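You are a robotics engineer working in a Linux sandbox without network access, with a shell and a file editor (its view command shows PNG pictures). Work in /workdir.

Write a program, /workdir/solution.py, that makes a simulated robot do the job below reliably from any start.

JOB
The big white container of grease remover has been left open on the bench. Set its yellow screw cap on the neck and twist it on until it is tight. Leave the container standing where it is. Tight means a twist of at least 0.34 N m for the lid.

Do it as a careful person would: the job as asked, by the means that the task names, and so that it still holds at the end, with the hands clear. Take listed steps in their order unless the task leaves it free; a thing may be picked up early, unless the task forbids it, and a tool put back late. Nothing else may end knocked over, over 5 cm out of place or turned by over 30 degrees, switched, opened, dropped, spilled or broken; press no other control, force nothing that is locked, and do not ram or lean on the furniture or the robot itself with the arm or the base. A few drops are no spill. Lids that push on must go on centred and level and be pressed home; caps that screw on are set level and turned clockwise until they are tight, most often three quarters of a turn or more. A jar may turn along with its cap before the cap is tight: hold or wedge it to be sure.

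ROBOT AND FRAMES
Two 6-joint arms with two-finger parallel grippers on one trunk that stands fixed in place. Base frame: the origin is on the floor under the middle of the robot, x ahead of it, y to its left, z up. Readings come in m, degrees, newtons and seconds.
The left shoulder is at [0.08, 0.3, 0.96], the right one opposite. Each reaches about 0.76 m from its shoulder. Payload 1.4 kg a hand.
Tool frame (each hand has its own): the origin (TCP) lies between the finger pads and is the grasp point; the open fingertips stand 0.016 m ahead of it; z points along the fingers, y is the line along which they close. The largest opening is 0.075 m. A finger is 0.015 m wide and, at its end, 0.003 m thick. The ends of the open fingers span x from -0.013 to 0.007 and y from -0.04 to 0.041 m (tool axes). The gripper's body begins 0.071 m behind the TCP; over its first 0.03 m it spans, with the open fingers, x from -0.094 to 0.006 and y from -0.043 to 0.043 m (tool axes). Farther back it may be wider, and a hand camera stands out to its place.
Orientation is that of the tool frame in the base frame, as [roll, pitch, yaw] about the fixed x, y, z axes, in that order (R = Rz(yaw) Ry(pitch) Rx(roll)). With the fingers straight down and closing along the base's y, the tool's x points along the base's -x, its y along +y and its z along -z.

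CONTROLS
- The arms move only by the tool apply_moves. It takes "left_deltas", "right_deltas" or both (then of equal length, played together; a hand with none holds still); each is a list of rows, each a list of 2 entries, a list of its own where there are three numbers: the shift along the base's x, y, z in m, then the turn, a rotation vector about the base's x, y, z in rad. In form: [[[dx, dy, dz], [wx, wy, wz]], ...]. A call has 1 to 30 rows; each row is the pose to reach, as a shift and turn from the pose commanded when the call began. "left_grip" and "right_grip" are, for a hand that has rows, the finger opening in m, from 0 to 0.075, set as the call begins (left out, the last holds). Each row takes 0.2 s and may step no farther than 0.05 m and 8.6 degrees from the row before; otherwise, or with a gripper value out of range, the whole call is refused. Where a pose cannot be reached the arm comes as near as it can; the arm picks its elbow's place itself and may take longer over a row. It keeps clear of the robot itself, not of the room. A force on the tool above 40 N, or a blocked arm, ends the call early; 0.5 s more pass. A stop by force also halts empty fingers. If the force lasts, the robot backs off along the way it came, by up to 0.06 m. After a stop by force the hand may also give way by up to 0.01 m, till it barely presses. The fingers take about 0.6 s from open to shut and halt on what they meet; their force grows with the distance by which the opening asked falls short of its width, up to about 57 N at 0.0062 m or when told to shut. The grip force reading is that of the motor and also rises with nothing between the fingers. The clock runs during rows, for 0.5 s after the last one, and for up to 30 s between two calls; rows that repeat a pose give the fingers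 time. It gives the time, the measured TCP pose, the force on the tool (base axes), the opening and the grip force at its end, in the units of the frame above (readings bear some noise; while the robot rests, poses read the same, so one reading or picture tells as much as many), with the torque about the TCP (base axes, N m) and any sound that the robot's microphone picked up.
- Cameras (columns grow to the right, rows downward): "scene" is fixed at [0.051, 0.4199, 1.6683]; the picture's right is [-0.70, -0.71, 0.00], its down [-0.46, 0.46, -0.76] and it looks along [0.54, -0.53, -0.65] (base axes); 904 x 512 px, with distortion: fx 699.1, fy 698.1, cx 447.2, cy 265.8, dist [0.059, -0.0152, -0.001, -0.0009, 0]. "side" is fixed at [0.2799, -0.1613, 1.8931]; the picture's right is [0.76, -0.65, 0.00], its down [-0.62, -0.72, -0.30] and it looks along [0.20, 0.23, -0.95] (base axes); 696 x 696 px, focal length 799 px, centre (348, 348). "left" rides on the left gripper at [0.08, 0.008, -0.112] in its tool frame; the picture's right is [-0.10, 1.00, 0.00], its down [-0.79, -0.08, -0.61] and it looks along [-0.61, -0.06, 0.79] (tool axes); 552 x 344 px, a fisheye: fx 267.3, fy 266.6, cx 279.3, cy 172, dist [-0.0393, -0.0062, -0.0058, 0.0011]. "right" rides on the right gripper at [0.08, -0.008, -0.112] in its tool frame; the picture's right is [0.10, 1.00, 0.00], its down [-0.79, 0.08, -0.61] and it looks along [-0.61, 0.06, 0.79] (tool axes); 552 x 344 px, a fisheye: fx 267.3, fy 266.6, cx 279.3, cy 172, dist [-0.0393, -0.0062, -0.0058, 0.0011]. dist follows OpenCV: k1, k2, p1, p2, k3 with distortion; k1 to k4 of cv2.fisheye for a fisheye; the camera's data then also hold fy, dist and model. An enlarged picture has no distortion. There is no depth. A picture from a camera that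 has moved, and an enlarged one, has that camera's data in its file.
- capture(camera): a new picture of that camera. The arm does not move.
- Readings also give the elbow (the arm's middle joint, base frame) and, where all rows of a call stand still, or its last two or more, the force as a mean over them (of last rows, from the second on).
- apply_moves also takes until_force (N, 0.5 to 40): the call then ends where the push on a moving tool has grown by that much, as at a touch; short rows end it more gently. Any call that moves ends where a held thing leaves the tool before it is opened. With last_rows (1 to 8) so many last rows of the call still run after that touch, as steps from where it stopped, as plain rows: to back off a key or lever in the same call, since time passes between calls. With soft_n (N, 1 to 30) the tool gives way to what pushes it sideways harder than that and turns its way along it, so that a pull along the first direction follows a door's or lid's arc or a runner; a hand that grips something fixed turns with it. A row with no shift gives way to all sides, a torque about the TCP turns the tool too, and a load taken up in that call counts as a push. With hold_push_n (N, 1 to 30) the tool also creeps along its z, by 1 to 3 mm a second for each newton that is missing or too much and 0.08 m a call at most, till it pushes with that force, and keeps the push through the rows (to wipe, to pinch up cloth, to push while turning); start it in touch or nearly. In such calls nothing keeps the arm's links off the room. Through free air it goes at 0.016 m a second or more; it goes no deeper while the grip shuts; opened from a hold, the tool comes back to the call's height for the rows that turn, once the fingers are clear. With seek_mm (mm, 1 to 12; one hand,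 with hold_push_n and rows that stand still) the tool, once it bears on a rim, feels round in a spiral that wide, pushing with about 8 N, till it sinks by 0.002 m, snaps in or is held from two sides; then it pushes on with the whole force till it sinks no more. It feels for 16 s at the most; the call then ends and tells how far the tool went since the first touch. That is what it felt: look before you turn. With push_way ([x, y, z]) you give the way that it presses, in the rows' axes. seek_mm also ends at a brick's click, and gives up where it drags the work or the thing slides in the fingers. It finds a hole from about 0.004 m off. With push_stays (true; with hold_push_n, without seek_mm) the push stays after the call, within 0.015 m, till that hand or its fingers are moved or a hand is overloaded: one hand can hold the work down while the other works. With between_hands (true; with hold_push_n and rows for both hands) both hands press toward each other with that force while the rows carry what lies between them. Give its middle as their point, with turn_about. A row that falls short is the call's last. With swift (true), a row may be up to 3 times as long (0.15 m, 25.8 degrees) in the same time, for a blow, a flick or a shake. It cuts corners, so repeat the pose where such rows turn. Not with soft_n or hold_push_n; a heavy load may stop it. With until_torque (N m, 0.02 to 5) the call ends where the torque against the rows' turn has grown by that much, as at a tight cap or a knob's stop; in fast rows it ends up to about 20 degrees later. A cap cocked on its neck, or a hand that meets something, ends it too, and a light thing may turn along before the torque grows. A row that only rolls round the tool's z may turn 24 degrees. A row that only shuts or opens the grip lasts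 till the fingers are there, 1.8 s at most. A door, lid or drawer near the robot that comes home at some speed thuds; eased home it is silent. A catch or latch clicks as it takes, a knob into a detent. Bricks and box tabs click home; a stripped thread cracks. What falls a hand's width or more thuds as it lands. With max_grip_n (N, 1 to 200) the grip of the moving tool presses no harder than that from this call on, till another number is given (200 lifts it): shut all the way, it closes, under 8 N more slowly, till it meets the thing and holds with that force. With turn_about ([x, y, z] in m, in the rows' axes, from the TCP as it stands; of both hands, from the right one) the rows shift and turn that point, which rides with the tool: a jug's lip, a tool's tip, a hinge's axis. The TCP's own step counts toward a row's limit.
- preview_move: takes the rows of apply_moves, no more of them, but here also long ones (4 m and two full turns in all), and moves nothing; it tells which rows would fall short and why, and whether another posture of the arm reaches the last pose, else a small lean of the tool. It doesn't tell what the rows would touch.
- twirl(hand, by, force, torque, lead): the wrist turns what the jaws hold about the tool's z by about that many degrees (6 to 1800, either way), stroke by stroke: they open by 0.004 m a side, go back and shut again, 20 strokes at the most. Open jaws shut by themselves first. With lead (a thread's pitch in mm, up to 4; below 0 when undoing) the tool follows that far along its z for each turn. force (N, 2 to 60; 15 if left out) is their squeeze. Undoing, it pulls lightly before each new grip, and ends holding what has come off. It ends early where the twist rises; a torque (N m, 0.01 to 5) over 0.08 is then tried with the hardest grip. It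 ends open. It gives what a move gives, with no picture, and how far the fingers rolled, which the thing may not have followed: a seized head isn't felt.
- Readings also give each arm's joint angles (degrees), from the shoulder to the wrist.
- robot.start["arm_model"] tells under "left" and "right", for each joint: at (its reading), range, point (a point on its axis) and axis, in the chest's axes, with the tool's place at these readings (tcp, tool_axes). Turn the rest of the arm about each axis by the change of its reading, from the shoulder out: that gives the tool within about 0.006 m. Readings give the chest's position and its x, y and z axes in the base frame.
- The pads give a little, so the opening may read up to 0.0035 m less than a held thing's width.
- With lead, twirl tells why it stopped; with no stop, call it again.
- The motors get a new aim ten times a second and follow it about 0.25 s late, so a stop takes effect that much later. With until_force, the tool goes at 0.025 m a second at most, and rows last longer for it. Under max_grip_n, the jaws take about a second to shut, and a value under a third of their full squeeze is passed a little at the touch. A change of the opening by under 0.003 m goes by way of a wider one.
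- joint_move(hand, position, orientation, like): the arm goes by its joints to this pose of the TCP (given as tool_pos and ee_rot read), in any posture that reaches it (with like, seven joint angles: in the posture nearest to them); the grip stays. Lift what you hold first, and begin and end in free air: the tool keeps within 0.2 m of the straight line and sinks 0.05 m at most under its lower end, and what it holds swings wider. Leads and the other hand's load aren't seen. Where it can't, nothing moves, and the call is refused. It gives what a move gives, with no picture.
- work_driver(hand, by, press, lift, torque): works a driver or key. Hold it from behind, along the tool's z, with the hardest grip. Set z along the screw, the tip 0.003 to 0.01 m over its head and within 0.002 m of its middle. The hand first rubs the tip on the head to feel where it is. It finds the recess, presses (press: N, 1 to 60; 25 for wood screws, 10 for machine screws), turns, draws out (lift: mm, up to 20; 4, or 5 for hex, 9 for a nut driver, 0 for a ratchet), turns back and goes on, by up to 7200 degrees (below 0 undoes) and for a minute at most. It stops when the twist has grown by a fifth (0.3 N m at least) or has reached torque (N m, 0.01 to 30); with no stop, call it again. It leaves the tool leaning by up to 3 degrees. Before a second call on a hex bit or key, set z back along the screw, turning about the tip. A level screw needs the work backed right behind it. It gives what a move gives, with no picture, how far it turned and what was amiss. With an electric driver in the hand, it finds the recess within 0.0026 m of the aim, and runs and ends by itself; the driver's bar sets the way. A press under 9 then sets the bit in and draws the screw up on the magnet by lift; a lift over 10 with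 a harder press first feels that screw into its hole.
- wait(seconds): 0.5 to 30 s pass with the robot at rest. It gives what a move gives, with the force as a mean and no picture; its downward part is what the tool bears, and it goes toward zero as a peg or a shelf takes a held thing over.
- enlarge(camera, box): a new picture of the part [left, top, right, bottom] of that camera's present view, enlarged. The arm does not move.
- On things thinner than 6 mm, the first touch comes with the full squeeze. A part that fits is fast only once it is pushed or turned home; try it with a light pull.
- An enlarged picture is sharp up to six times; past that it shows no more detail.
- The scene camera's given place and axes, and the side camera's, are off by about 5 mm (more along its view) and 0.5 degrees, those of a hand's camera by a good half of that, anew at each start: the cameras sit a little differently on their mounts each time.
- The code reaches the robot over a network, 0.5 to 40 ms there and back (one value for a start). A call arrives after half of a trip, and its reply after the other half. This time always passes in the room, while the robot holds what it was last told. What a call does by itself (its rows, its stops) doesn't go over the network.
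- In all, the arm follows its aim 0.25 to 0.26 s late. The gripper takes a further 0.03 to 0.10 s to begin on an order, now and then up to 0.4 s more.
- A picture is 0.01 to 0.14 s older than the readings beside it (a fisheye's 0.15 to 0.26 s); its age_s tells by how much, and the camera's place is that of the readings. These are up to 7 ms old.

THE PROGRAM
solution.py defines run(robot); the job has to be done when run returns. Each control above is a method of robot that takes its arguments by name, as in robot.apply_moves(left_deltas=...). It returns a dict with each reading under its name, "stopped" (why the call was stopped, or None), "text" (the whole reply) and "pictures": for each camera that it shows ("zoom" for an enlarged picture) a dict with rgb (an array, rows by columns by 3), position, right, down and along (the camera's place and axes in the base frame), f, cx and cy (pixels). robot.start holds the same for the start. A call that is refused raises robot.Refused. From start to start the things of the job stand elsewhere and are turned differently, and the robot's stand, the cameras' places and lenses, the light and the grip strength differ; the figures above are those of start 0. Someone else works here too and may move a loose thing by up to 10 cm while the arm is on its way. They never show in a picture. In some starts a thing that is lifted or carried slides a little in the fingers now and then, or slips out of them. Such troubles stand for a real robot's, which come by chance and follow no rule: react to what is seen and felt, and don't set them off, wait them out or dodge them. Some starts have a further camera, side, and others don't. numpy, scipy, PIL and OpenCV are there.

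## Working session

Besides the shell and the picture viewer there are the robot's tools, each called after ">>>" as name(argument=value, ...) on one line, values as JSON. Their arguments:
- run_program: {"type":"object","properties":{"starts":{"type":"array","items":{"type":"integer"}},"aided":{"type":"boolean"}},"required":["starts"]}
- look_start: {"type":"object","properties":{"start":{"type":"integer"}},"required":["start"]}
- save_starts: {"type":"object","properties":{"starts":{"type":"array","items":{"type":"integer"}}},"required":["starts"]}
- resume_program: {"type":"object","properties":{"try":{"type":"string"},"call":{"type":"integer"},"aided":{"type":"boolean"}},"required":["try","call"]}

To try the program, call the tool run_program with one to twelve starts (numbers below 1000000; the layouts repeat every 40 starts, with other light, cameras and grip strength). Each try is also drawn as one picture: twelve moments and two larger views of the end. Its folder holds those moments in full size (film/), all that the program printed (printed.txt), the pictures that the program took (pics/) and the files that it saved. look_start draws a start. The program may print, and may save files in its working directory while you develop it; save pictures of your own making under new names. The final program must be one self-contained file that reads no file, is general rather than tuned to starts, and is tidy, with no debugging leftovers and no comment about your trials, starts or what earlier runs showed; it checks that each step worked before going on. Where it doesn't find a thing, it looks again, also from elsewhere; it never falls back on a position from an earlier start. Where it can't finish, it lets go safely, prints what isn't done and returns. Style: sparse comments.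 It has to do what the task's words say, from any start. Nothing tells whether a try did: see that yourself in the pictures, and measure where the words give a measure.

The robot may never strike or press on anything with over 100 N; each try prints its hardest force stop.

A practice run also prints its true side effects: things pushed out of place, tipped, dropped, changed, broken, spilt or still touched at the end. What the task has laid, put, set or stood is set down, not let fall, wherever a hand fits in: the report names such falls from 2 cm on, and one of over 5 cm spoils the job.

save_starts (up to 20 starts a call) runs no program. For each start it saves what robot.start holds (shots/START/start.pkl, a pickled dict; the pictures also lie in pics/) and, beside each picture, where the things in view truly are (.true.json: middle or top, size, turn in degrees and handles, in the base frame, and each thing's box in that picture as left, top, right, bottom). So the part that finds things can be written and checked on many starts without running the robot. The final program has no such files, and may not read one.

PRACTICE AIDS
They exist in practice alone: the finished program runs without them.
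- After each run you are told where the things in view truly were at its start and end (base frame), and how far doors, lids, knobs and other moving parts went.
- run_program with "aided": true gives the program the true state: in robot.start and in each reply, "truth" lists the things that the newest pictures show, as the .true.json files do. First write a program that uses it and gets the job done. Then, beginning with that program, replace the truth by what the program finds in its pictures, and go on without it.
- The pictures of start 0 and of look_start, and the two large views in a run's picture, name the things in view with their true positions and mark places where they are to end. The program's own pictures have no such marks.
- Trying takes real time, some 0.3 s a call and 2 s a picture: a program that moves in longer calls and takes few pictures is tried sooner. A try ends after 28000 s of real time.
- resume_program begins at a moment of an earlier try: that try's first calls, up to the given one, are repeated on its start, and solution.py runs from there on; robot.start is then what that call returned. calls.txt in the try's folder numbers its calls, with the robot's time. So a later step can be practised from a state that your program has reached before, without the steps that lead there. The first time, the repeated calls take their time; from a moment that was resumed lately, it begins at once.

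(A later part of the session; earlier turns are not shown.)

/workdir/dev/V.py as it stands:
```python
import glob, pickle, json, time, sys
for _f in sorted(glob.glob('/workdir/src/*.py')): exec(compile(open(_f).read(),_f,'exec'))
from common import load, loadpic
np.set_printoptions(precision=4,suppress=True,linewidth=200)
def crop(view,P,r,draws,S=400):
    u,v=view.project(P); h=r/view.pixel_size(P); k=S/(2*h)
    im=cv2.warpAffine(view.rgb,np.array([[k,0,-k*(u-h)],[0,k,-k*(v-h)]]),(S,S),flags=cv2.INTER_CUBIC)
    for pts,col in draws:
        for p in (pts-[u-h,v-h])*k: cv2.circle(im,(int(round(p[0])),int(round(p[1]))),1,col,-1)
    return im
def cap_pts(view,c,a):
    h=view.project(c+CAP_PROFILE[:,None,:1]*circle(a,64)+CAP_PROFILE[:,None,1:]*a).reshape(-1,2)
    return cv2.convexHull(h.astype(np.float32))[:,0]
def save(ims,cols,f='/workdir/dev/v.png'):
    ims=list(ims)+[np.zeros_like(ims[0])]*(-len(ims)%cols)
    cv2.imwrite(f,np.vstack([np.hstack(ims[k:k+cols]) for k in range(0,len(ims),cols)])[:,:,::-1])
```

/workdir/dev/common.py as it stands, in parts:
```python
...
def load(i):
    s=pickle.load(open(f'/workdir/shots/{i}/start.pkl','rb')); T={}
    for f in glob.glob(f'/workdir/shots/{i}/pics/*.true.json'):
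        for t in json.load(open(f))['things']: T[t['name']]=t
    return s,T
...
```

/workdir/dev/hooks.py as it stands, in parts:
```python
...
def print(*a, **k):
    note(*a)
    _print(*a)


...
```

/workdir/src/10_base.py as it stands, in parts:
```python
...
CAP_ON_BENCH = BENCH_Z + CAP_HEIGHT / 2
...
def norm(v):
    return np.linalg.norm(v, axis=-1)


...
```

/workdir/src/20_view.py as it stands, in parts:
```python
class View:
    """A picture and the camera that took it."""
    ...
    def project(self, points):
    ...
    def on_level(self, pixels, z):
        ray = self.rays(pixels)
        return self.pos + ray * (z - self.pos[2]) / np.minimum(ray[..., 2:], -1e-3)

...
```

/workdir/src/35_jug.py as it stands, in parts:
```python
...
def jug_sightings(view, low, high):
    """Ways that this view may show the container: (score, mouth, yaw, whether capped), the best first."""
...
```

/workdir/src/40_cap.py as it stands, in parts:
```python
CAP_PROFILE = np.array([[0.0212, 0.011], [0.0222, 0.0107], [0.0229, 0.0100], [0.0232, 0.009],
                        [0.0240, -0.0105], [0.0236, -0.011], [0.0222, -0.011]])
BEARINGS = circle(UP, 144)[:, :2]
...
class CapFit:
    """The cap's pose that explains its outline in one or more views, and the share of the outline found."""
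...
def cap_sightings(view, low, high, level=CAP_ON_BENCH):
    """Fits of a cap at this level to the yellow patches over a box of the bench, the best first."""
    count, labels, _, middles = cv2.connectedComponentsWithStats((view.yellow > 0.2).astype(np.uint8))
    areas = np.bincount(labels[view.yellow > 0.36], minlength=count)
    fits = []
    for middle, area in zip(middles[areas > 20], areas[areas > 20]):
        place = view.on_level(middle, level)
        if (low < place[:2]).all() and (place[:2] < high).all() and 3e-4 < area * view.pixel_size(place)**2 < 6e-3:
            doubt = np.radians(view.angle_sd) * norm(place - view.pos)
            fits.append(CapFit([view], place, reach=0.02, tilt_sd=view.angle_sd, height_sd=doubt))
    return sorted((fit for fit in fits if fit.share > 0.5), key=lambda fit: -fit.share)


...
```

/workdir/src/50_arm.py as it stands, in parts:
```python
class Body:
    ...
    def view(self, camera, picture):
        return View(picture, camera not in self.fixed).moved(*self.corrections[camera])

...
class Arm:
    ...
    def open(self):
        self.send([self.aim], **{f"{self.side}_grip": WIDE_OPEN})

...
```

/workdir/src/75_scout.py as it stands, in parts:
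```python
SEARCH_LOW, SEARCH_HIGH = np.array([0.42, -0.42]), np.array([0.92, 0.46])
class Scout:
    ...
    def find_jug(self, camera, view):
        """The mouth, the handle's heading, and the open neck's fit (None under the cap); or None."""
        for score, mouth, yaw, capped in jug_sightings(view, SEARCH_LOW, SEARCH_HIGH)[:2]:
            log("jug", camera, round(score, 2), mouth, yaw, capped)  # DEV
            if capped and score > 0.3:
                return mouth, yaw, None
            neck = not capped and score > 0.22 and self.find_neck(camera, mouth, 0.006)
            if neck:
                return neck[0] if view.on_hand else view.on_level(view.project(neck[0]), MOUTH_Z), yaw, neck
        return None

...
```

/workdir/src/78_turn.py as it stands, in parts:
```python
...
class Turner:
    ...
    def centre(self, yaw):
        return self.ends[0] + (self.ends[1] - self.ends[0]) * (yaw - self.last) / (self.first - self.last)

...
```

View /workdir/dev/v.png

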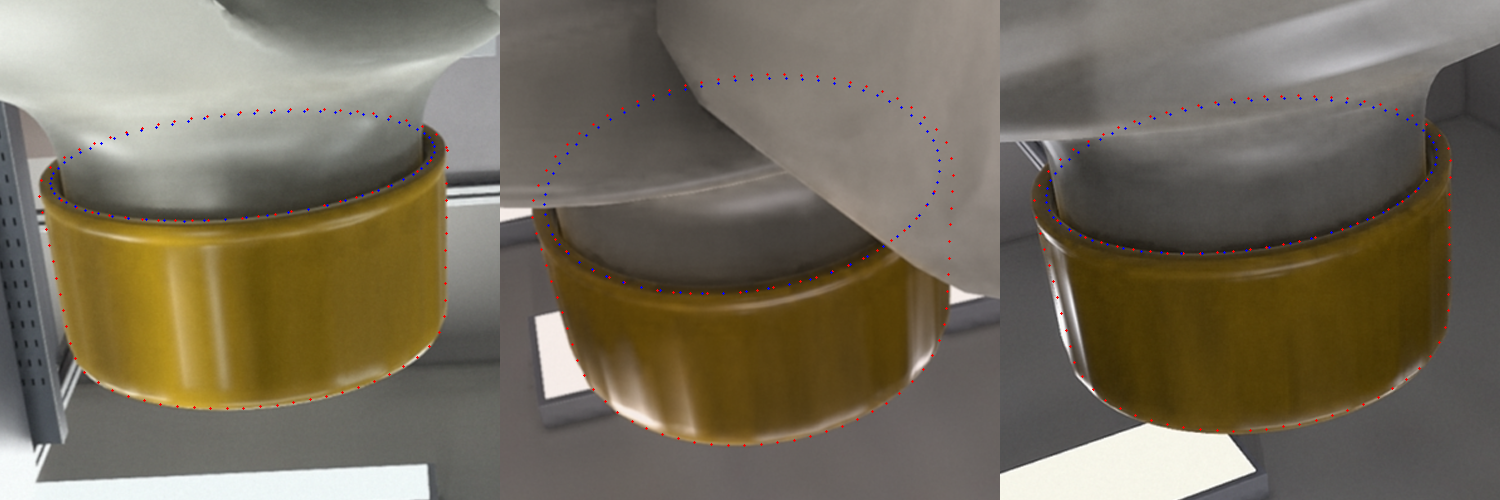

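```bash
cd /workdir; sed -i 's/\[0.0222, -0.011\]\])/[0.0225, -0.011]])/' src/40_cap.py; cd dev; python t15.py 2 029_start0 029_start1 029_start2 029_start4 029_start24 029_start20 029_start5 028_start9 029_start18 029_start8 029_start29 029_start3
cat > t18.py <<'EOF'
from V import *
import os, multiprocessing as mp
cv2.setNumThreads(1)
def work(i):
    s,T=load(i); o=[]
    for c in ('side','scene'):
        v=View(s['pictures'][c]); t=time.time(); fs=cap_sightings(v,SEARCH_LOW,SEARCH_HIGH); t=time.time()-t
        e=[(round(float(f.share),2),round(norm(v.on_level(v.project(f.centre),CAP_ON_BENCH)-T['lid']['centre'])*1e3)) for f in fs]
        J=jug_sightings(v,SEARCH_LOW,SEARCH_HIGH)
        cp=[round(float(j[0]),2) for j in J if j[3]]
        if len(e)!=1 or e[0][0]<.8 or e[0][1]>16 or J[0][3] or (cp and cp[0]>.2): o.append(f'{c} {e} jug {J[0][0]:.2f} capped {cp} t{t:.1f}')
    return i,o
if __name__=='__main__':
    with mp.Pool(2) as p:
        for i,o in p.map(work,sorted(int(d) for d in os.listdir('/workdir/shots'))):
            if o: print(i,o)
EOF
time python t18.py
```

```text
145 time 0.16208051593824366 share pct [0.6  0.67 0.82 0.9 ] dist [0.1   0.4   3.088]
start1 /441_left.png 0.81 [[0.74, 0.66, 6.7, 3.0], [0.73, 0.67, 6.4, 3.8]]
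start4 /251_left.png 0.6 [[0.5, 0.53, 2.8, 6.3], [0.51, 0.53, 2.3, 6.3]]
3 ['scene [] jug 0.50 capped [] t0.2']
7 ['scene [(0.97, 17)] jug 0.49 capped [] t0.2']
10 ['scene [(0.92, 20)] jug 0.46 capped [] t0.2']
12 ['scene [] jug 0.54 capped [] t0.0']
13 ['scene [] jug 0.51 capped [] t0.2']
15 ['scene [(0.67, 19)] jug 0.57 capped [] t0.2']
16 ['scene [(0.97, 30)] jug 0.44 capped [] t0.1']
17 ['scene [(0.61, 3)] jug 0.43 capped [] t0.2']
18 ['scene [] jug 0.50 capped [] t0.0']
19 ['scene [] jug 0.52 capped [] t0.2']
20 ['scene [(0.93, 26)] jug 0.52 capped [] t0.2']
23 ['scene [(0.9, 20)] jug 0.57 capped [] t0.2']
24 ['scene [] jug 0.43 capped [] t0.2']
25 ['scene [(0.62, 30)] jug 0.49 capped [] t0.1']
26 ['side [(0.98, 12)] jug 0.60 capped [0.31] t0.1', 'scene [(0.96, 20)] jug 0.49 capped [] t0.1']
27 ['side [(0.7, 8)] jug 0.56 capped [] t0.1', 'scene [(0.99, 18)] jug 0.52 capped [] t0.3']
28 ['scene [] jug 0.44 capped [] t0.2']
29 ['scene [] jug 0.57 capped [] t0.1']
30 ['scene [(0.52, 14)] jug 0.47 capped [] t0.1']
31 ['side [(0.92, 7)] jug 0.63 capped [0.31] t0.2']
35 ['scene [(0.97, 22)] jug 0.46 capped [] t0.1']
36 ['scene [(0.53, 11)] jug 0.58 capped [] t0.1']
5041 ['side [(0.76, 7)] jug 0.68 capped [] t0.1']
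7082 ['scene [(0.78, 3)] jug 0.49 capped [] t0.2']
15246 ['side [(0.97, 4)] jug 0.60 capped [0.33] t0.3']
521369 ['scene [(0.77, 7)] jug 0.59 capped [] t0.1']
real	1m25.751s
user	2m33.205s
sys	0m1.489s
```

```bash
cd /workdir; sed -i 's/capped and score > 0.3:/capped and score > 0.42:/' src/75_scout.py; python - <<'EOF'
s=open('src/40_cap.py').read()
s=s.replace('''            fits.append(CapFit([view], place, reach=0.02, tilt_sd=view.angle_sd, height_sd=doubt))
    return sorted((fit for fit in fits if fit.share > 0.5), key=lambda fit: -fit.share)
''','''            fit = CapFit([view], place, reach=0.02, tilt_sd=view.angle_sd, height_sd=doubt)
            if fit.share > 0.5 and abs(fit.centre[2] - level) < 0.02 + 3 * doubt:
                fits.append(fit)
    return sorted(fits, key=lambda fit: -fit.share)
''')
open('src/40_cap.py','w').write(s)
EOF
grep -vE "> (jug|own)" runs/029_start24/printed.txt | sed -n '18,62p' | cut -c1-100
```

```text
t33 r n2 [ 0.539  -0.0448  0.8308] [31.3 39.3  0.4] F[0 0 0] Mz0.00 w46.3 lid [0.54 -0.051 0.812] y-
t34 r n1 [ 0.539  -0.0448  0.8308] [31.2 39.3  0.4] F[-1  0  0] Mz0.02 w75.0 lid [0.54 -0.051 0.811]
t36 r n9 [ 0.4866 -0.0706  0.9095] [31.3 38.8  0.4] F[ 3  2 -1] Mz0.01 w75.0 lid [0.54 -0.051 0.811]
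t41 r n18 [ 0.4127 -0.2925  0.889 ] [ 3.1 86.   3. ] F[-5  0 -1] Mz-0.03 w75.0 lid [0.54 -0.051 0.81
  > neck side [0.5842 0.1389 1.0711] [0.001 0.    1.   ] 0.57
  > neck scene [0.5844 0.1388 1.0708] [-0.0007 -0.0007  1.    ] 0.93
  > survey 0.48200000000000015 [0.5842 0.1389 1.071 ] 198 False [ 0.5388 -0.0577  0.811 ] ['side', '
  > plan left 8 -20.775978714233133
t49 r n1 [ 0.4131 -0.2934  0.889 ] [ 3.2 86.   2.9] F[0 1 0] Mz-0.04 w0.0 lid [0.54 -0.051 0.811] y-
t55 r n25 [ 0.5186 -0.0431  1.3386] [149.7  91.8 -80.5] F[6 1 7] Mz0.03 w0.0 lid [0.54 -0.051 0.811]
  > neck side [0.5842 0.1389 1.0711] [0.001 0.    1.   ] 0.57
  > neck right [0.5888 0.1355 1.0801] [ 0.0014 -0.0234  0.9997] 0.91
  > neck right [0.5842 0.1387 1.0712] [0.0012 0.     1.    ] 0.92
t64 l n26 [ 0.4383 -0.0191  0.8914] [-20.8  26.6  -0. ] F[-1  2  2] Mz-0.04 w75.0 lid [0.54 -0.051 0
  > neck side [0.5842 0.1389 1.0711] [0.001 0.    1.   ] 0.57
  > calibrate left [-1.4  2.7 -0.7] [ 1.1  0.3  0.1 -0.5  1.  -7.4] [0.1 0.1 0.  0.8 0.5]
t69 l n8 [ 0.5226 -0.0504  0.8581] [-17.3  25.9  -7. ] F[-4  2  1] Mz0.05 w75.0 lid [0.54 -0.051 0.8
Setback: the cap is not where it was seen.
t76 r n26 [ 0.4032 -0.2938  0.8816] [ 3.5 87.9  2.9] F[0 2 2] Mz0.02 w0.0 lid [0.54 -0.051 0.811] y-
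t78 r n1 [ 0.4024 -0.2934  0.8808] [ 3.4 88.   2.9] F[1 0 1] Mz0.05 w75.0 lid [0.54 -0.051 0.811] y-
t79 l n2 [ 0.5243 -0.0504  0.8601] [-17.3  25.7  -7.1] F[-1  0  1] Mz0.00 w75.0 lid [0.54 -0.051 0.8
t79 l n1 [ 0.5242 -0.0504  0.8601] [-17.3  25.7  -7.1] F[-1  1  0] Mz0.00 w75.0 lid [0.54 -0.051 0.8
t82 l n9 [ 0.458  -0.0265  0.9197] [-17.3  25.1  -7.3] F[ 2 -2 -1] Mz-0.03 w75.0 lid [0.54 -0.051 0.
t88 l n30 [0.3694 0.2998 0.8682] [ 2.6 89.5  4.7] F[-4  0 -1] Mz-0.04 w75.0 lid [0.54 -0.051 0.811] 
t90 l n4 [0.4004 0.3011 0.8885] [ 8.4 89.4 -0.1] F[-6 -2 -1] Mz-0.02 w75.0 lid [0.54 -0.051 0.811] y
  > neck side [0.5842 0.1389 1.0711] [0.001 0.    1.   ] 0.57
  > neck scene [0.5843 0.1389 1.0709] [-0.0007 -0.0006  1.    ] 0.91
  > survey 0.48200000000000015 [0.5842 0.1389 1.071 ] 198 False [ 0.539  -0.0576  0.811 ] ['side', '
  > plan left 8 -20.75498743637109
t98 r n1 [ 0.4012 -0.2934  0.8798] [ 3.  88.3  2.9] F[ 0 -1  0] Mz-0.03 w0.0 lid [0.54 -0.051 0.811]
t104 r n24 [ 0.5599 -0.0556  1.3121] [ 69.3   9.5 -62.5] F[-3  0 -3] Mz-0.06 w0.0 lid [0.54 -0.051 0
  > neck side [0.5842 0.1389 1.0712] [0.001 0.    1.   ] 0.57
  > neck right [0.5826 0.1486 1.1003] [-0.0797 -0.0278  0.9964] 0.89
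  > neck right [0.5842 0.1383 1.0714] [-0.0014  0.0013  1.    ] 0.86
t112 l n30 [0.1759 0.2664 0.773 ] [-13.4 109.9   0.5] F[2 0 0] Mz-0.02 w75.0 lid [0.54 -0.051 0.811]
t113 l n4 [0.1955 0.2116 0.8255] [-14.5  98.3  -6. ] F[-1  3 -2] Mz-0.05 w75.0 lid [0.54 -0.051 0.81
  > neck side [0.5842 0.1389 1.0711] [0.001 0.    1.   ] 0.57
Setback: the cap is not where it was seen.
t117 l n20 [0.1862 0.2452 0.8046] [-14.  105.9  -3.1] F[-2 -1  3] Mz0.04 w75.0 lid [0.54 -0.051 0.81
t122 r n24 [ 0.395  -0.301   0.8765] [ 0.1 90.7 -0.1] F[-1  1  1] Mz0.06 w0.0 lid [0.54 -0.051 0.811
t124 r n1 [ 0.3952 -0.3011  0.8765] [ 0.1 90.6 -0.2] F[2 1 0] Mz0.05 w74.6 lid [0.54 -0.051 0.811] y
  > neck side [0.5842 0.1389 1.0711] [0.001 0.    1.   ] 0.57
  > neck scene [0.5842 0.139  1.071 ] [-0.0006 -0.0006  1.    ] 0.94
  > survey 0.48200000000000015 [0.5842 0.1389 1.071 ] 198 False [ 0.5393 -0.0574  0.811 ] ['side', '
  > plan left 8 -20.726400643425507
```

```bash
cd /workdir; ls; wc -l src/*.py dev/hooks.py; cat dev/build.py; cat dev/show.sh; cat dev/hooks.py
```

```text
dev
pics
runs
shots
solution.py
src
start0
   95 src/10_base.py
  113 src/20_view.py
   80 src/30_neck.py
   67 src/35_jug.py
  139 src/40_cap.py
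  290 src/50_arm.py
   68 src/60_room.py
  163 src/70_plan.py
  151 src/75_scout.py
   92 src/78_turn.py
  235 src/80_job.py
  142 dev/hooks.py
 1635 total
import glob, sys, re
parts = [open(f).read().rstrip('\n') for f in sorted(glob.glob('/workdir/src/*.py'))]
text = '\n\n\n'.join(parts) + '\n'
if 'final' in sys.argv:
    text = ''.join(l for l in text.splitlines(True) if not l.rstrip().endswith('# DEV'))
else:
    text += open('/workdir/dev/hooks.py').read()
    for extra in sys.argv[1:]:
        text += '\n\n' + open(extra).read()
compile(text, 'solution.py', 'exec')
open('/workdir/solution.py', 'w').write(text)
print(len(text.splitlines()), 'lines')
#!/bin/bash
# compact digest of a run
f=/workdir/runs/$1/log.txt; [ -f $f ] || f=/workdir/runs/$1/printed.txt
python - "$f" <<'PY'
import sys,re
out=[];tw=[]
last=''
for l in open(sys.argv[1]):
    l=l.rstrip()
    if re.match(r't\d+ ',l):
        last=l
        if not re.search(r' t\d+\s*$',l) and 'jug' in l or ('jug' not in l and not re.search(r'w[\d.]+\s*$',l)): out.append(l[:220])
        continue
    if l.startswith('  > twist'):
        m=re.search(r'\] y(-?\d+)\.0 t\d+ jug.*y(-?\d+)\.0',last)
        tw.append(l.split()[2]+(f'@{(int(m[1])-int(m[2]))%360}' if m else '')); continue
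    if tw: out.append('  tw '+' '.join(tw)); tw=[]
    if l.startswith('  > own') and 'True' in l and '-o' not in sys.argv: continue
    if l.startswith('  > neck') or l.startswith('  > jug') : continue
    out.append(re.sub(r'(\d\.\d{4})\d+',r'\1',l)[:200])
print('\n'.join(out))
PY


np.set_printoptions(precision=4, suppress=True, linewidth=220)
TRUTH = {}
CALLS = [0]


_print, _file = print, open("log.txt", "a")


def note(*a, **k):
    _print(*a, file=_file, flush=True)


def print(*a, **k):
    note(*a)
    _print(*a)


def log(*a):
    note("  >", *a)


def _take(reply):
    for t in reply.get("truth", []) or []:
        TRUTH[t["name"].split()[0]] = t


def _true():
    L, J = TRUTH.get("lid"), TRUTH.get("grease")
    if not L or not J:
        return ""
    d = np.array(L["centre"]) - np.r_[J["centre"][:2], MOUTH_Z]
    where = f"rel{np.round(d * 1e3).astype(int).tolist()}" if norm(d) < 0.1 else f"{L['centre']}"
    return f"lid {where} y{L['yaw']} t{L['tilt']} jug{J['centre'][:2]} y{J['yaw']} t{J['tilt']}".replace(", ", " ")


def _ypr(R):
    return np.degrees([np.arctan2(-R[0, 1], R[1, 1]), np.arctan2(-R[2, 2], -R[2, 0]), np.arcsin(R[2, 1])]).round(1)


def _dev(self, arguments=None):
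    o = self.readings
    _take(self.robot.start) if not TRUTH else None
    _take(o)
    if arguments is None:
        return
    h = "left" if "left_deltas" in arguments else "right"
    R = Rotation.from_euler("xyz", o[h + "_ee_rot"], degrees=True).as_matrix()
    note(f"t{o['time_s']:.0f} {h[0]} n{len(arguments[h + '_deltas'])} {np.array(o[h + '_tool_pos'])} {_ypr(R)} F{np.round(o[h + '_contact_force']).astype(int)} Mz{o[h + '_moment'][2]:.2f} w{o[h + '_grip_width'] * 1e3:.1f} {_true()}",
          o.get("stopped") or "", o.get("heard") or "", flush=True)


Body.dev = _dev


def log_own(job, arm, fit):
    p, R = arm.pose()
    yaw = _ypr(R)[0]
    F = np.column_stack([heading(yaw), heading(yaw + 90), UP])
    log("own", arm.side, fit.ok, round(fit.share, 2), fit.centre, "d", ((fit.centre - p) @ F * 1e3).round(1), "tilt", np.degrees(fit.axis @ F)[:2].round(1),
        "" if fit.ok else getattr(fit, "spills", ""))


def log_held(job, fit, views, guess, axis):
    log("held", fit.ok, np.round(getattr(fit, "shares", 0), 2), ((fit.centre - job.room.mouth) * 1e3).round(1), "tilt", np.degrees(fit.axis)[:2].round(1),
        round(angle_between(fit.axis, UP), 1), "err", (fit.error[:3].max() * 1e3).round(1), "surprise", ((fit.centre - guess) * 1e3).round(1), round(angle_between(axis, fit.axis), 1), _true())
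    tiles = []
    for view in views:
        u, v = view.project(fit.centre)
        h = 0.05 / view.pixel_size(fit.centre)
        k = 300 / (2 * h)
        im = cv2.warpAffine(view.rgb, np.array([[k, 0, -k * (u - h)], [0, k, -k * (v - h)]]), (300, 300), flags=cv2.INTER_AREA)
        hull = view.project(fit.centre + CAP_PROFILE[:, None, :1] * circle(fit.axis, 64) + CAP_PROFILE[:, None, 1:] * fit.axis).reshape(-1, 2)
        for pts, col in ((cv2.convexHull(hull.astype(np.float32))[:, 0], (255, 0, 0)), (view.project(job.room.mouth + NECK_RADIUS * circle(UP, 40)), (0, 0, 255))):
            for q in (pts - [u - h, v - h]) * k:
                cv2.circle(im, (int(round(q[0])), int(round(q[1]))), 1, col, -1)
        tiles.append(im)
    CALLS[0] += 1
    if tiles:
        cv2.imwrite(f"held_{CALLS[0]:02d}.png", np.hstack(tiles)[:, :, ::-1])


import pickle


class Counting:
    def __init__(self, robot, count=0):
        self._robot, self.count = robot, count

    def __getattr__(self, name):
        thing = getattr(self._robot, name)
        if name in ("apply_moves", "wait", "capture", "enlarge"):
            def call(**k):
                self.count += 1
                return thing(**k)
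            return call
        return thing


def checkpoint(job, name, **extra):
    job.body.still = False
    job.body.settle()
    robot, readings = job.body.robot, job.body.readings
    for v in job.body.latest.values():
        v.edge_maps, v.patches = {}, None
    seen = {}

    def enc(o):
        if isinstance(o, (Job, Body, Room, Arm, Scout, Hold, View)):
            if id(o) not in seen:
                seen[id(o)] = None
                seen[id(o)] = (type(o).__name__, {k: enc(v) for k, v in vars(o).items() if k not in ("robot", "readings")})
            return ("@", id(o))
        if isinstance(o, list):
            return [enc(v) for v in o]
        if isinstance(o, dict):
            return {k: enc(v) for k, v in o.items()}
        return o
    root = enc(job)
    pickle.dump([root, seen, extra, robot.count, dict(TRUTH)], open(f"{name}.pkl", "wb"))
    log("checkpoint", name, "call", robot.count)


def restore(robot, path):
    root, seen, extra, count, truth = pickle.load(open(path, "rb"))
    TRUTH.update(truth)
    made = {k: object.__new__(globals()[cls]) for k, (cls, _) in seen.items()}

    def dec(o):
        if isinstance(o, tuple) and len(o) == 2 and isinstance(o[0], str) and o[0] == "@":
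            return made[o[1]]
        if isinstance(o, list):
            return [dec(v) for v in o]
        if isinstance(o, dict):
            return {k: dec(v) for k, v in o.items()}
        return o
    for k, (_, d) in seen.items():
        vars(made[k]).update(dec(d))
    job = dec(root)
    job.body.robot, job.body.readings = Counting(robot, count), robot.start
    return job, extra
```

```bash
cd /workdir; cat src/10_base.py src/20_view.py src/30_neck.py src/35_jug.py
```

```text
"""Screw the yellow cap onto the grease remover container.

The neck is too high and far for a grip from above, so the cap is held from the side. The hand
camera then hangs below the fingers, which is why the cap is first set down near the bench's edge.
The free hand's camera watches the neck while the cap is seated; it is then turned stroke by stroke.
"""
from contextlib import suppress
from functools import cached_property

import cv2
import numpy as np
from scipy.ndimage import map_coordinates, maximum_filter
from scipy.optimize import least_squares
from scipy.spatial import ConvexHull
from scipy.spatial.transform import Rotation

UP = np.array([0.0, 0.0, 1.0])
BENCH_Z = 0.80
MOUTH_Z = BENCH_Z + 0.271
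NECK_RADIUS = 0.021
CAP_RADIUS = 0.024
CAP_HEIGHT = 0.022
CAP_ON_BENCH = BENCH_Z + CAP_HEIGHT / 2
CAP_ON_THREAD = 0.023  # the cap's middle above the mouth where it first meets the thread
CAP_SEATED = 0.007  # and where it has slid down over it
WIDE_OPEN = 0.075
GRIP_FORCE = 45
TIGHT = 0.34


class Trouble(Exception):
    """The job cannot go on."""


class Setback(Exception):
    """A step went wrong; it is worth looking again and starting over."""


def norm(v):
    return np.linalg.norm(v, axis=-1)


def unit(v):
    return v / (norm(v)[..., None] + 1e-12)


def rot(vector):
    return Rotation.from_rotvec(vector).as_matrix()


def rotvec(matrix):
    return Rotation.from_matrix(matrix.reshape(-1, 3, 3)).as_rotvec().reshape(matrix.shape[:-1])


def turn_between(a, b):
    axis = np.cross(a, b)
    return rot(unit(axis) * np.arctan2(norm(axis), a @ b))


def angle_between(a, b):
    return np.degrees(np.arctan2(norm(np.cross(a, b)), a @ b))


def heading(degrees):
    angle = np.radians(degrees)
    return np.stack([np.cos(angle), np.sin(angle), np.zeros_like(angle)], -1)


def bearing(vector):
    return np.degrees(np.arctan2(vector[..., 1], vector[..., 0]))


def tool_axes(yaw, pitch):
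    """Fingers along the heading yaw, dipped by pitch, closing level, camera below."""
    yaw, dip = np.broadcast_arrays(yaw, np.radians(pitch))
    z = heading(yaw) * np.cos(dip)[..., None] - UP * np.sin(dip)[..., None]
    y = heading(yaw + 90)
    return np.stack([np.cross(y, z), y, z], -1)


def grid(*values):
    return [column.ravel() for column in np.meshgrid(*values, indexing="ij")]


def circle(axis, count):
    u = unit(np.cross(axis, [0.0, 1.0, 0.0] if abs(axis[1]) < 0.9 else [1.0, 0.0, 0.0]))
    a = np.linspace(0, 2 * np.pi, count, endpoint=False)[:, None]
    return np.cos(a) * u + np.sin(a) * np.cross(axis, u)


def tipped(axis, lean):
    """The axis leant by two small angles."""
    return unit(axis + lean @ circle(axis, 4)[:2])


class View:
    """A picture and the camera that took it."""

    def __init__(self, picture, on_hand=False):
        self.rgb = np.asarray(picture["rgb"])
        self.pos = np.array(picture["position"], float)
        self.axes = Rotation.from_matrix(np.column_stack([picture[k] for k in ("right", "down", "along")])).as_matrix()
        self.focal = np.array([picture["f"], picture.get("fy", picture["f"])], float)
        self.centre = np.array([picture["cx"], picture["cy"]], float)
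        self.dist = picture.get("dist")
        self.fisheye = picture.get("model") == "fisheye"
        self.size = np.array(self.rgb.shape[1::-1])
        self.on_hand, self.angle_sd = on_hand, 3.0 if on_hand else 0.5
        self.edge_maps = {}

    def moved(self, turn, shift):
        self.pos, self.axes = turn @ self.pos + shift, turn @ self.axes
        return self

    def project(self, points):
        d = (np.asarray(points) - self.pos) @ self.axes
        k = self.dist
        if self.fisheye:
            t = np.arctan2(norm(d[..., :2]), d[..., 2])[..., None]
            t = np.minimum(t, 1.4)
            xy = unit(d[..., :2]) * t * (1 + k[0] * t**2 + k[1] * t**4 + k[2] * t**6 + k[3] * t**8)
        else:
            xy = d[..., :2] / np.maximum(d[..., 2:], 1e-3)
            if k is not None:
                r = np.minimum((xy**2).sum(-1, keepdims=True), 2.0)
                skew = np.array([k[3], k[2]])
                xy = xy * (1 + k[0] * r + k[1] * r**2 + k[4] * r**3 + 2 * (xy @ skew)[..., None]) + r * skew
        return self.centre + self.focal * xy

    def rays(self, pixels):
        xy = (np.asarray(pixels, float) - self.centre) / self.focal
        if self.dist is not None:
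            undistort = cv2.fisheye.undistortPoints if self.fisheye else cv2.undistortPoints
            xy = undistort(xy.reshape(-1, 1, 2), np.eye(3), np.array(self.dist, float)).reshape(xy.shape)
        return unit(np.concatenate([xy, np.ones_like(xy[..., :1])], -1) @ self.axes.T)

    def on_level(self, pixels, z):
        ray = self.rays(pixels)
        return self.pos + ray * (z - self.pos[2]) / np.minimum(ray[..., 2:], -1e-3)

    def inside(self, pixels, margin=0):
        return ((pixels >= margin) & (pixels <= self.size - 1 - margin)).all(-1)

    def pixel_size(self, point):
        uv = self.project(point + 0.001 * circle(unit(point - self.pos), 4))
        return 0.004 / max(norm(uv[:2] - uv[2:]).sum(), 0.4)

    def grey(self, blur):
        return cv2.GaussianBlur(self.rgb.mean(2, dtype=np.float32), (0, 0), blur)

    def edges(self, blur):
        """The way that brightness rises at each pixel, of a length near 1 at any clear edge."""
        if blur not in self.edge_maps:
            self.edge_maps[blur] = edge_ways(np.log(self.grey(blur) + 25), 0.03 / blur)
        return self.edge_maps[blur]

    @cached_property
    def colours(self):
        """The red, green and blue planes without the picture's colour cast."""
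        image = cv2.GaussianBlur(self.rgb.astype(np.float32), (0, 0), 0.9)
        thin = image[::6, ::6].reshape(-1, 3)
        plain = thin[(np.ptp(thin, axis=1) < 0.3 * thin.max(1)) & (thin.min(1) > 40) & (thin.max(1) < 245)]
        if len(plain) > 50:
            image /= np.median(plain / plain.mean(1, keepdims=True), 0)
        return np.moveaxis(image, -1, 0)

    @cached_property
    def yellow(self):
        r, g, b = self.colours
        return (np.minimum(r, 1.7 * g - 0.7 * b) - b - 2 * np.maximum(g - r, 0)) / (r + 12)

    def yellow_edges(self, blur):
        return edge_ways(cv2.GaussianBlur(np.clip(self.yellow, 0.05, 0.6), (0, 0), blur), 0.04 / blur)


def edge_ways(image, faint):
    slope = np.dstack(np.gradient(image)[::-1])
    return slope / (norm(slope)[..., None] + faint)


def nearest(image, pixels):
    at = np.clip(np.rint(pixels), 0, np.array(image.shape[1::-1]) - 1).astype(int)
    return image[at[..., 1], at[..., 0]]


def sample(image, pixels):
    return map_coordinates(image, [pixels[..., 1], pixels[..., 0]], order=1, mode="nearest")


def peak_offsets(response, steps):
    """Centre of the highest peak in each row, and its height."""
    top = response.max(1, keepdims=True)
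    near = np.abs(steps - steps[response.argmax(1)][:, None]) <= 3
    weight = np.maximum(response - 0.5 * top, 0) * near + 1e-12
    return (weight * steps).sum(1) / weight.sum(1), top[:, 0]


def convex_hull(pixels):
    return cv2.convexHull(pixels.astype(np.float32))[:, 0].astype(float)


def along_hull(hull, spacing):
    """Evenly spaced pixels round a convex hull, and its outward normals there."""
    sides = np.roll(hull, -1, 0) - hull
    run = np.r_[0, np.cumsum(norm(sides))]
    at = np.arange(0, run[-1], spacing)
    k = np.searchsorted(run, at, "right") - 1
    return hull[k] + unit(sides[k]) * (at - run[k])[:, None], unit(sides[k])[:, ::-1] * [1, -1]
def wall_depth(view, centre):
    """How far down the neck's flaring inner wall shows from this view."""
    return np.interp(unit(view.pos - centre)[..., 2], [0.55, 0.92], [0.0132, 0.0095])


def neck_outline(view, centre, axis, wall, count=120):
    """Pixels and outward normals of the rim and of the inner wall's lower edge, for one centre or
    many; which of them show, and which have the dark mouth on their inner side."""
    ring = circle(axis, count)
    sight = unit(view.pos - centre)
    near = unit(np.cross(axis, np.cross(sight, axis))) @ ring.T
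    wall = np.asarray(wall)[..., None]
    pixels, normals = [], []
    for middle in (centre, centre - wall * axis):
        uv = view.project(middle[..., None, :] + NECK_RADIUS * ring)
        normal = unit(np.roll(uv, -1, -2) - np.roll(uv, 1, -2))[..., ::-1] * [-1, 1]
        pixels.append(uv)
        normals.append(normal)
    rise = np.clip(sight @ axis, 0.1, 1)[..., None]
    hidden = np.minimum(0.9, 0.15 + wall * np.sqrt(1 - rise**2) / rise / (2 * NECK_RADIUS))
    every = np.ones(near.shape, bool)
    return (np.concatenate(pixels, -2), np.concatenate(normals, -2),
            np.concatenate([every, near < -hidden], -1), np.concatenate([near > 0.1, every], -1))


def neck_likeness(view, centres, blur):
    uv, normals, seen, dark = neck_outline(view, centres, UP, wall_depth(view, centres), 28)
    along = (nearest(view.edges(blur), uv) * normals).sum(-1) * view.inside(uv)
    return (np.where(dark, along, 0.5 * np.abs(along)) * seen).sum(-1) / seen.sum(-1)


def fit_neck(view, guess, reach):
    """Middle and axis of the neck's mouth as this view has them, and the share of its outline found."""
    pixel = view.pixel_size(guess)
    blur = max(1.0, 0.0009 / pixel)
    span = np.arange(-reach, reach, 0.9 * blur * pixel)
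    sights = guess - view.pos + np.column_stack(grid(span, span)) @ circle(unit(guess - view.pos), 4)[:2]
    fits = []
    for depth in (0.86, 0.93, 1.0, 1.08, 1.16) if view.on_hand else (1.0,):
        starts = view.pos + depth * sights
        fits.append(refine_neck(view, starts[neck_likeness(view, starts, blur).argmax()]))
    return max(fits, key=lambda fit: fit[2])


def refine_neck(view, start):
    pixel, sight, wall = view.pixel_size(start), unit(start - view.pos), wall_depth(view, start)
    grey = np.log(view.grey(1.0) + 25)
    spread = np.r_[[np.radians(5.0 if view.on_hand else 0.05)] * 2, 0.001, 0.03]
    x = np.zeros(6)

    def outline(y):
        return neck_outline(view, start + y[:3], tipped(UP, y[3:5]), wall + y[5])

    for window in (0.003, 0.002, 0.0012, 0.0008):
        uv, normals, seen, dark = outline(x)
        steps = np.arange(-1, 1.001, 0.05) * max(window / pixel, 2.5)
        slope = np.gradient(sample(grey, uv[:, None] + steps[:, None] * normals[:, None]), steps, axis=1)
        offset, strength = peak_offsets(np.where(dark[:, None], slope, np.abs(slope)), steps)
        found = uv + offset[:, None] * normals
        weight = seen * view.inside(uv) * np.clip(strength / 0.02, 0, 1)

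        def misfit(y):
            return ((found - outline(y)[0]) * normals).sum(1) * pixel / 0.0002

        x = least_squares(lambda y: np.r_[misfit(y) * weight, np.r_[y[3:], y[:3] @ sight] / spread], x, max_nfev=15,
                          x_scale=[0.001] * 3 + [0.03] * 2 + [0.001], loss=data_loss(len(uv))).x
    good = (np.abs(misfit(x)) < max(2.0, pixel / 0.0003)) & (weight > 0.3)
    return start + x[:3], tipped(UP, x[3:5]), good[seen].mean()


def data_loss(count):
    """A soft L1 loss on the first residuals and a square one on the priors after them."""
    def loss(z):
        root = np.sqrt(1 + z[:count])
        rho = np.array([z, np.ones_like(z), np.zeros_like(z)])
        rho[:, :count] = 2 * (root - 1), 1 / root, -0.5 / root**3
        return rho
    return loss


def rounded_level(z, back, front, half_width, corner):
    ring = circle(UP, 24)
    side = np.sign(ring.round(6) + 1e-9)
    x = np.where(side[:, 0] > 0, front - corner, back + corner)
    return np.column_stack([x, side[:, 1] * (half_width - corner), np.full(24, z - MOUTH_Z + BENCH_Z)]) + corner * ring


JUG_PARTS = [
    np.vstack([rounded_level(0.004, -0.089, 0.089, 0.061, 0.022), rounded_level(0.122, -0.091, 0.091, 0.063, 0.024)]),
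    np.vstack([rounded_level(0.1, -0.091, 0.035, 0.063, 0.024), rounded_level(0.207, -0.088, 0.035, 0.061, 0.022),
               rounded_level(0.232, -0.06, 0.03, 0.052, 0.012), rounded_level(0.254, -0.024, 0.024, 0.024, 0.024)]),
    np.vstack([rounded_level(0.12, 0.068, 0.09, 0.011, 0.01), rounded_level(0.218, 0.066, 0.088, 0.011, 0.01),
               rounded_level(0.243, 0.02, 0.066, 0.011, 0.01)]),
    np.vstack([rounded_level(z, -0.021, 0.021, 0.021, 0.021) for z in (0.25, 0.271)]),
]
YAWS = np.arange(0, 360, 6)


def jug_outline(view, mouth, yaw):
    """Pixels and outward normals along the container's silhouette, its handle at the heading yaw."""
    turn = rot(UP * np.radians(yaw))
    outlines = [along_hull(convex_hull(view.project(mouth + part @ turn.T)), 0.005 / view.pixel_size(mouth)) for part in JUG_PARTS]
    pixels, normals = map(np.vstack, zip(*outlines))
    depth = np.array([(pixels @ normal.T - (edge * normal).sum(1)).max(1) for edge, normal in outlines])
    shown = depth.min(0) > -1.0
    return pixels[shown], normals[shown]


def silhouette_likeness(view, mouth, yaw):
    uv, normals = jug_outline(view, mouth, yaw)
    pixel = view.pixel_size(mouth)
    across = uv[:, None] + np.linspace(-0.004, 0.004, 5)[:, None] / pixel * normals[:, None]
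    fall = -(nearest(view.edges(1.2), across) * normals[:, None]).sum(-1)
    return ((np.maximum(fall, -0.4 * fall) ** 2).max(1) * view.inside(uv)).mean()


def pale_shoulder(view, mouth):
    """Share of the surface round the neck that is as pale as the container."""
    toward = unit((view.pos - mouth) * [1, 1, 0])
    ring = circle(UP, 36)
    ring = ring[ring @ toward > -0.2]
    points = mouth + np.vstack([0.028 * ring - 0.018 * UP, 0.04 * ring - 0.028 * UP])
    colours = nearest(view.rgb, view.project(points)).astype(float)
    return np.mean((colours.min(1) > 1.05 * np.median(view.rgb[::8, ::8])) & (np.ptp(colours, axis=1) < 0.25 * colours.max(1)))


def neck_candidates(view, low, high):
    """Places over a box of the bench where this view may show the open neck: (likeness, mouth), the best first."""
    levels = MOUTH_Z + np.array([-0.03, -0.015, 0, 0.015, 0.03] if view.on_hand else [0])
    places = np.stack(np.meshgrid(np.arange(low[0], high[0], 0.0025), np.arange(low[1], high[1], 0.0025), levels), -1)
    blur = round(max(1.0, 0.0014 / view.pixel_size(places.mean((0, 1, 2)))), 1)
    likeness = np.array([neck_likeness(view, row, blur) for row in places])
    peaks = (likeness == maximum_filter(likeness, (9, 9, 1))) & (likeness > 0.15)
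    found = [(like * pale_shoulder(view, mouth), mouth) for like, mouth in zip(likeness[peaks], places[peaks])]
    return sorted(found, key=lambda candidate: -candidate[0])


def jug_sightings(view, low, high):
    """Ways that this view may show the container: (score, mouth, yaw, whether capped), the best first."""
    candidates = [(like, mouth, False) for like, mouth in neck_candidates(view, low, high)[:4]]
    for fit in cap_sightings(view, low, high, MOUTH_Z + CAP_SEATED):
        candidates.append((fit.share, view.on_level(view.project(fit.centre), MOUTH_Z + CAP_SEATED) - CAP_SEATED * UP, True))
    sightings = []
    for like, mouth, capped in candidates:
        by_yaw = np.array([silhouette_likeness(view, mouth, yaw) for yaw in YAWS])
        sightings.append((np.sqrt(like * by_yaw.max()), mouth, YAWS[by_yaw.argmax()], capped))
    return sorted(sightings, key=lambda sighting: -sighting[0])
```

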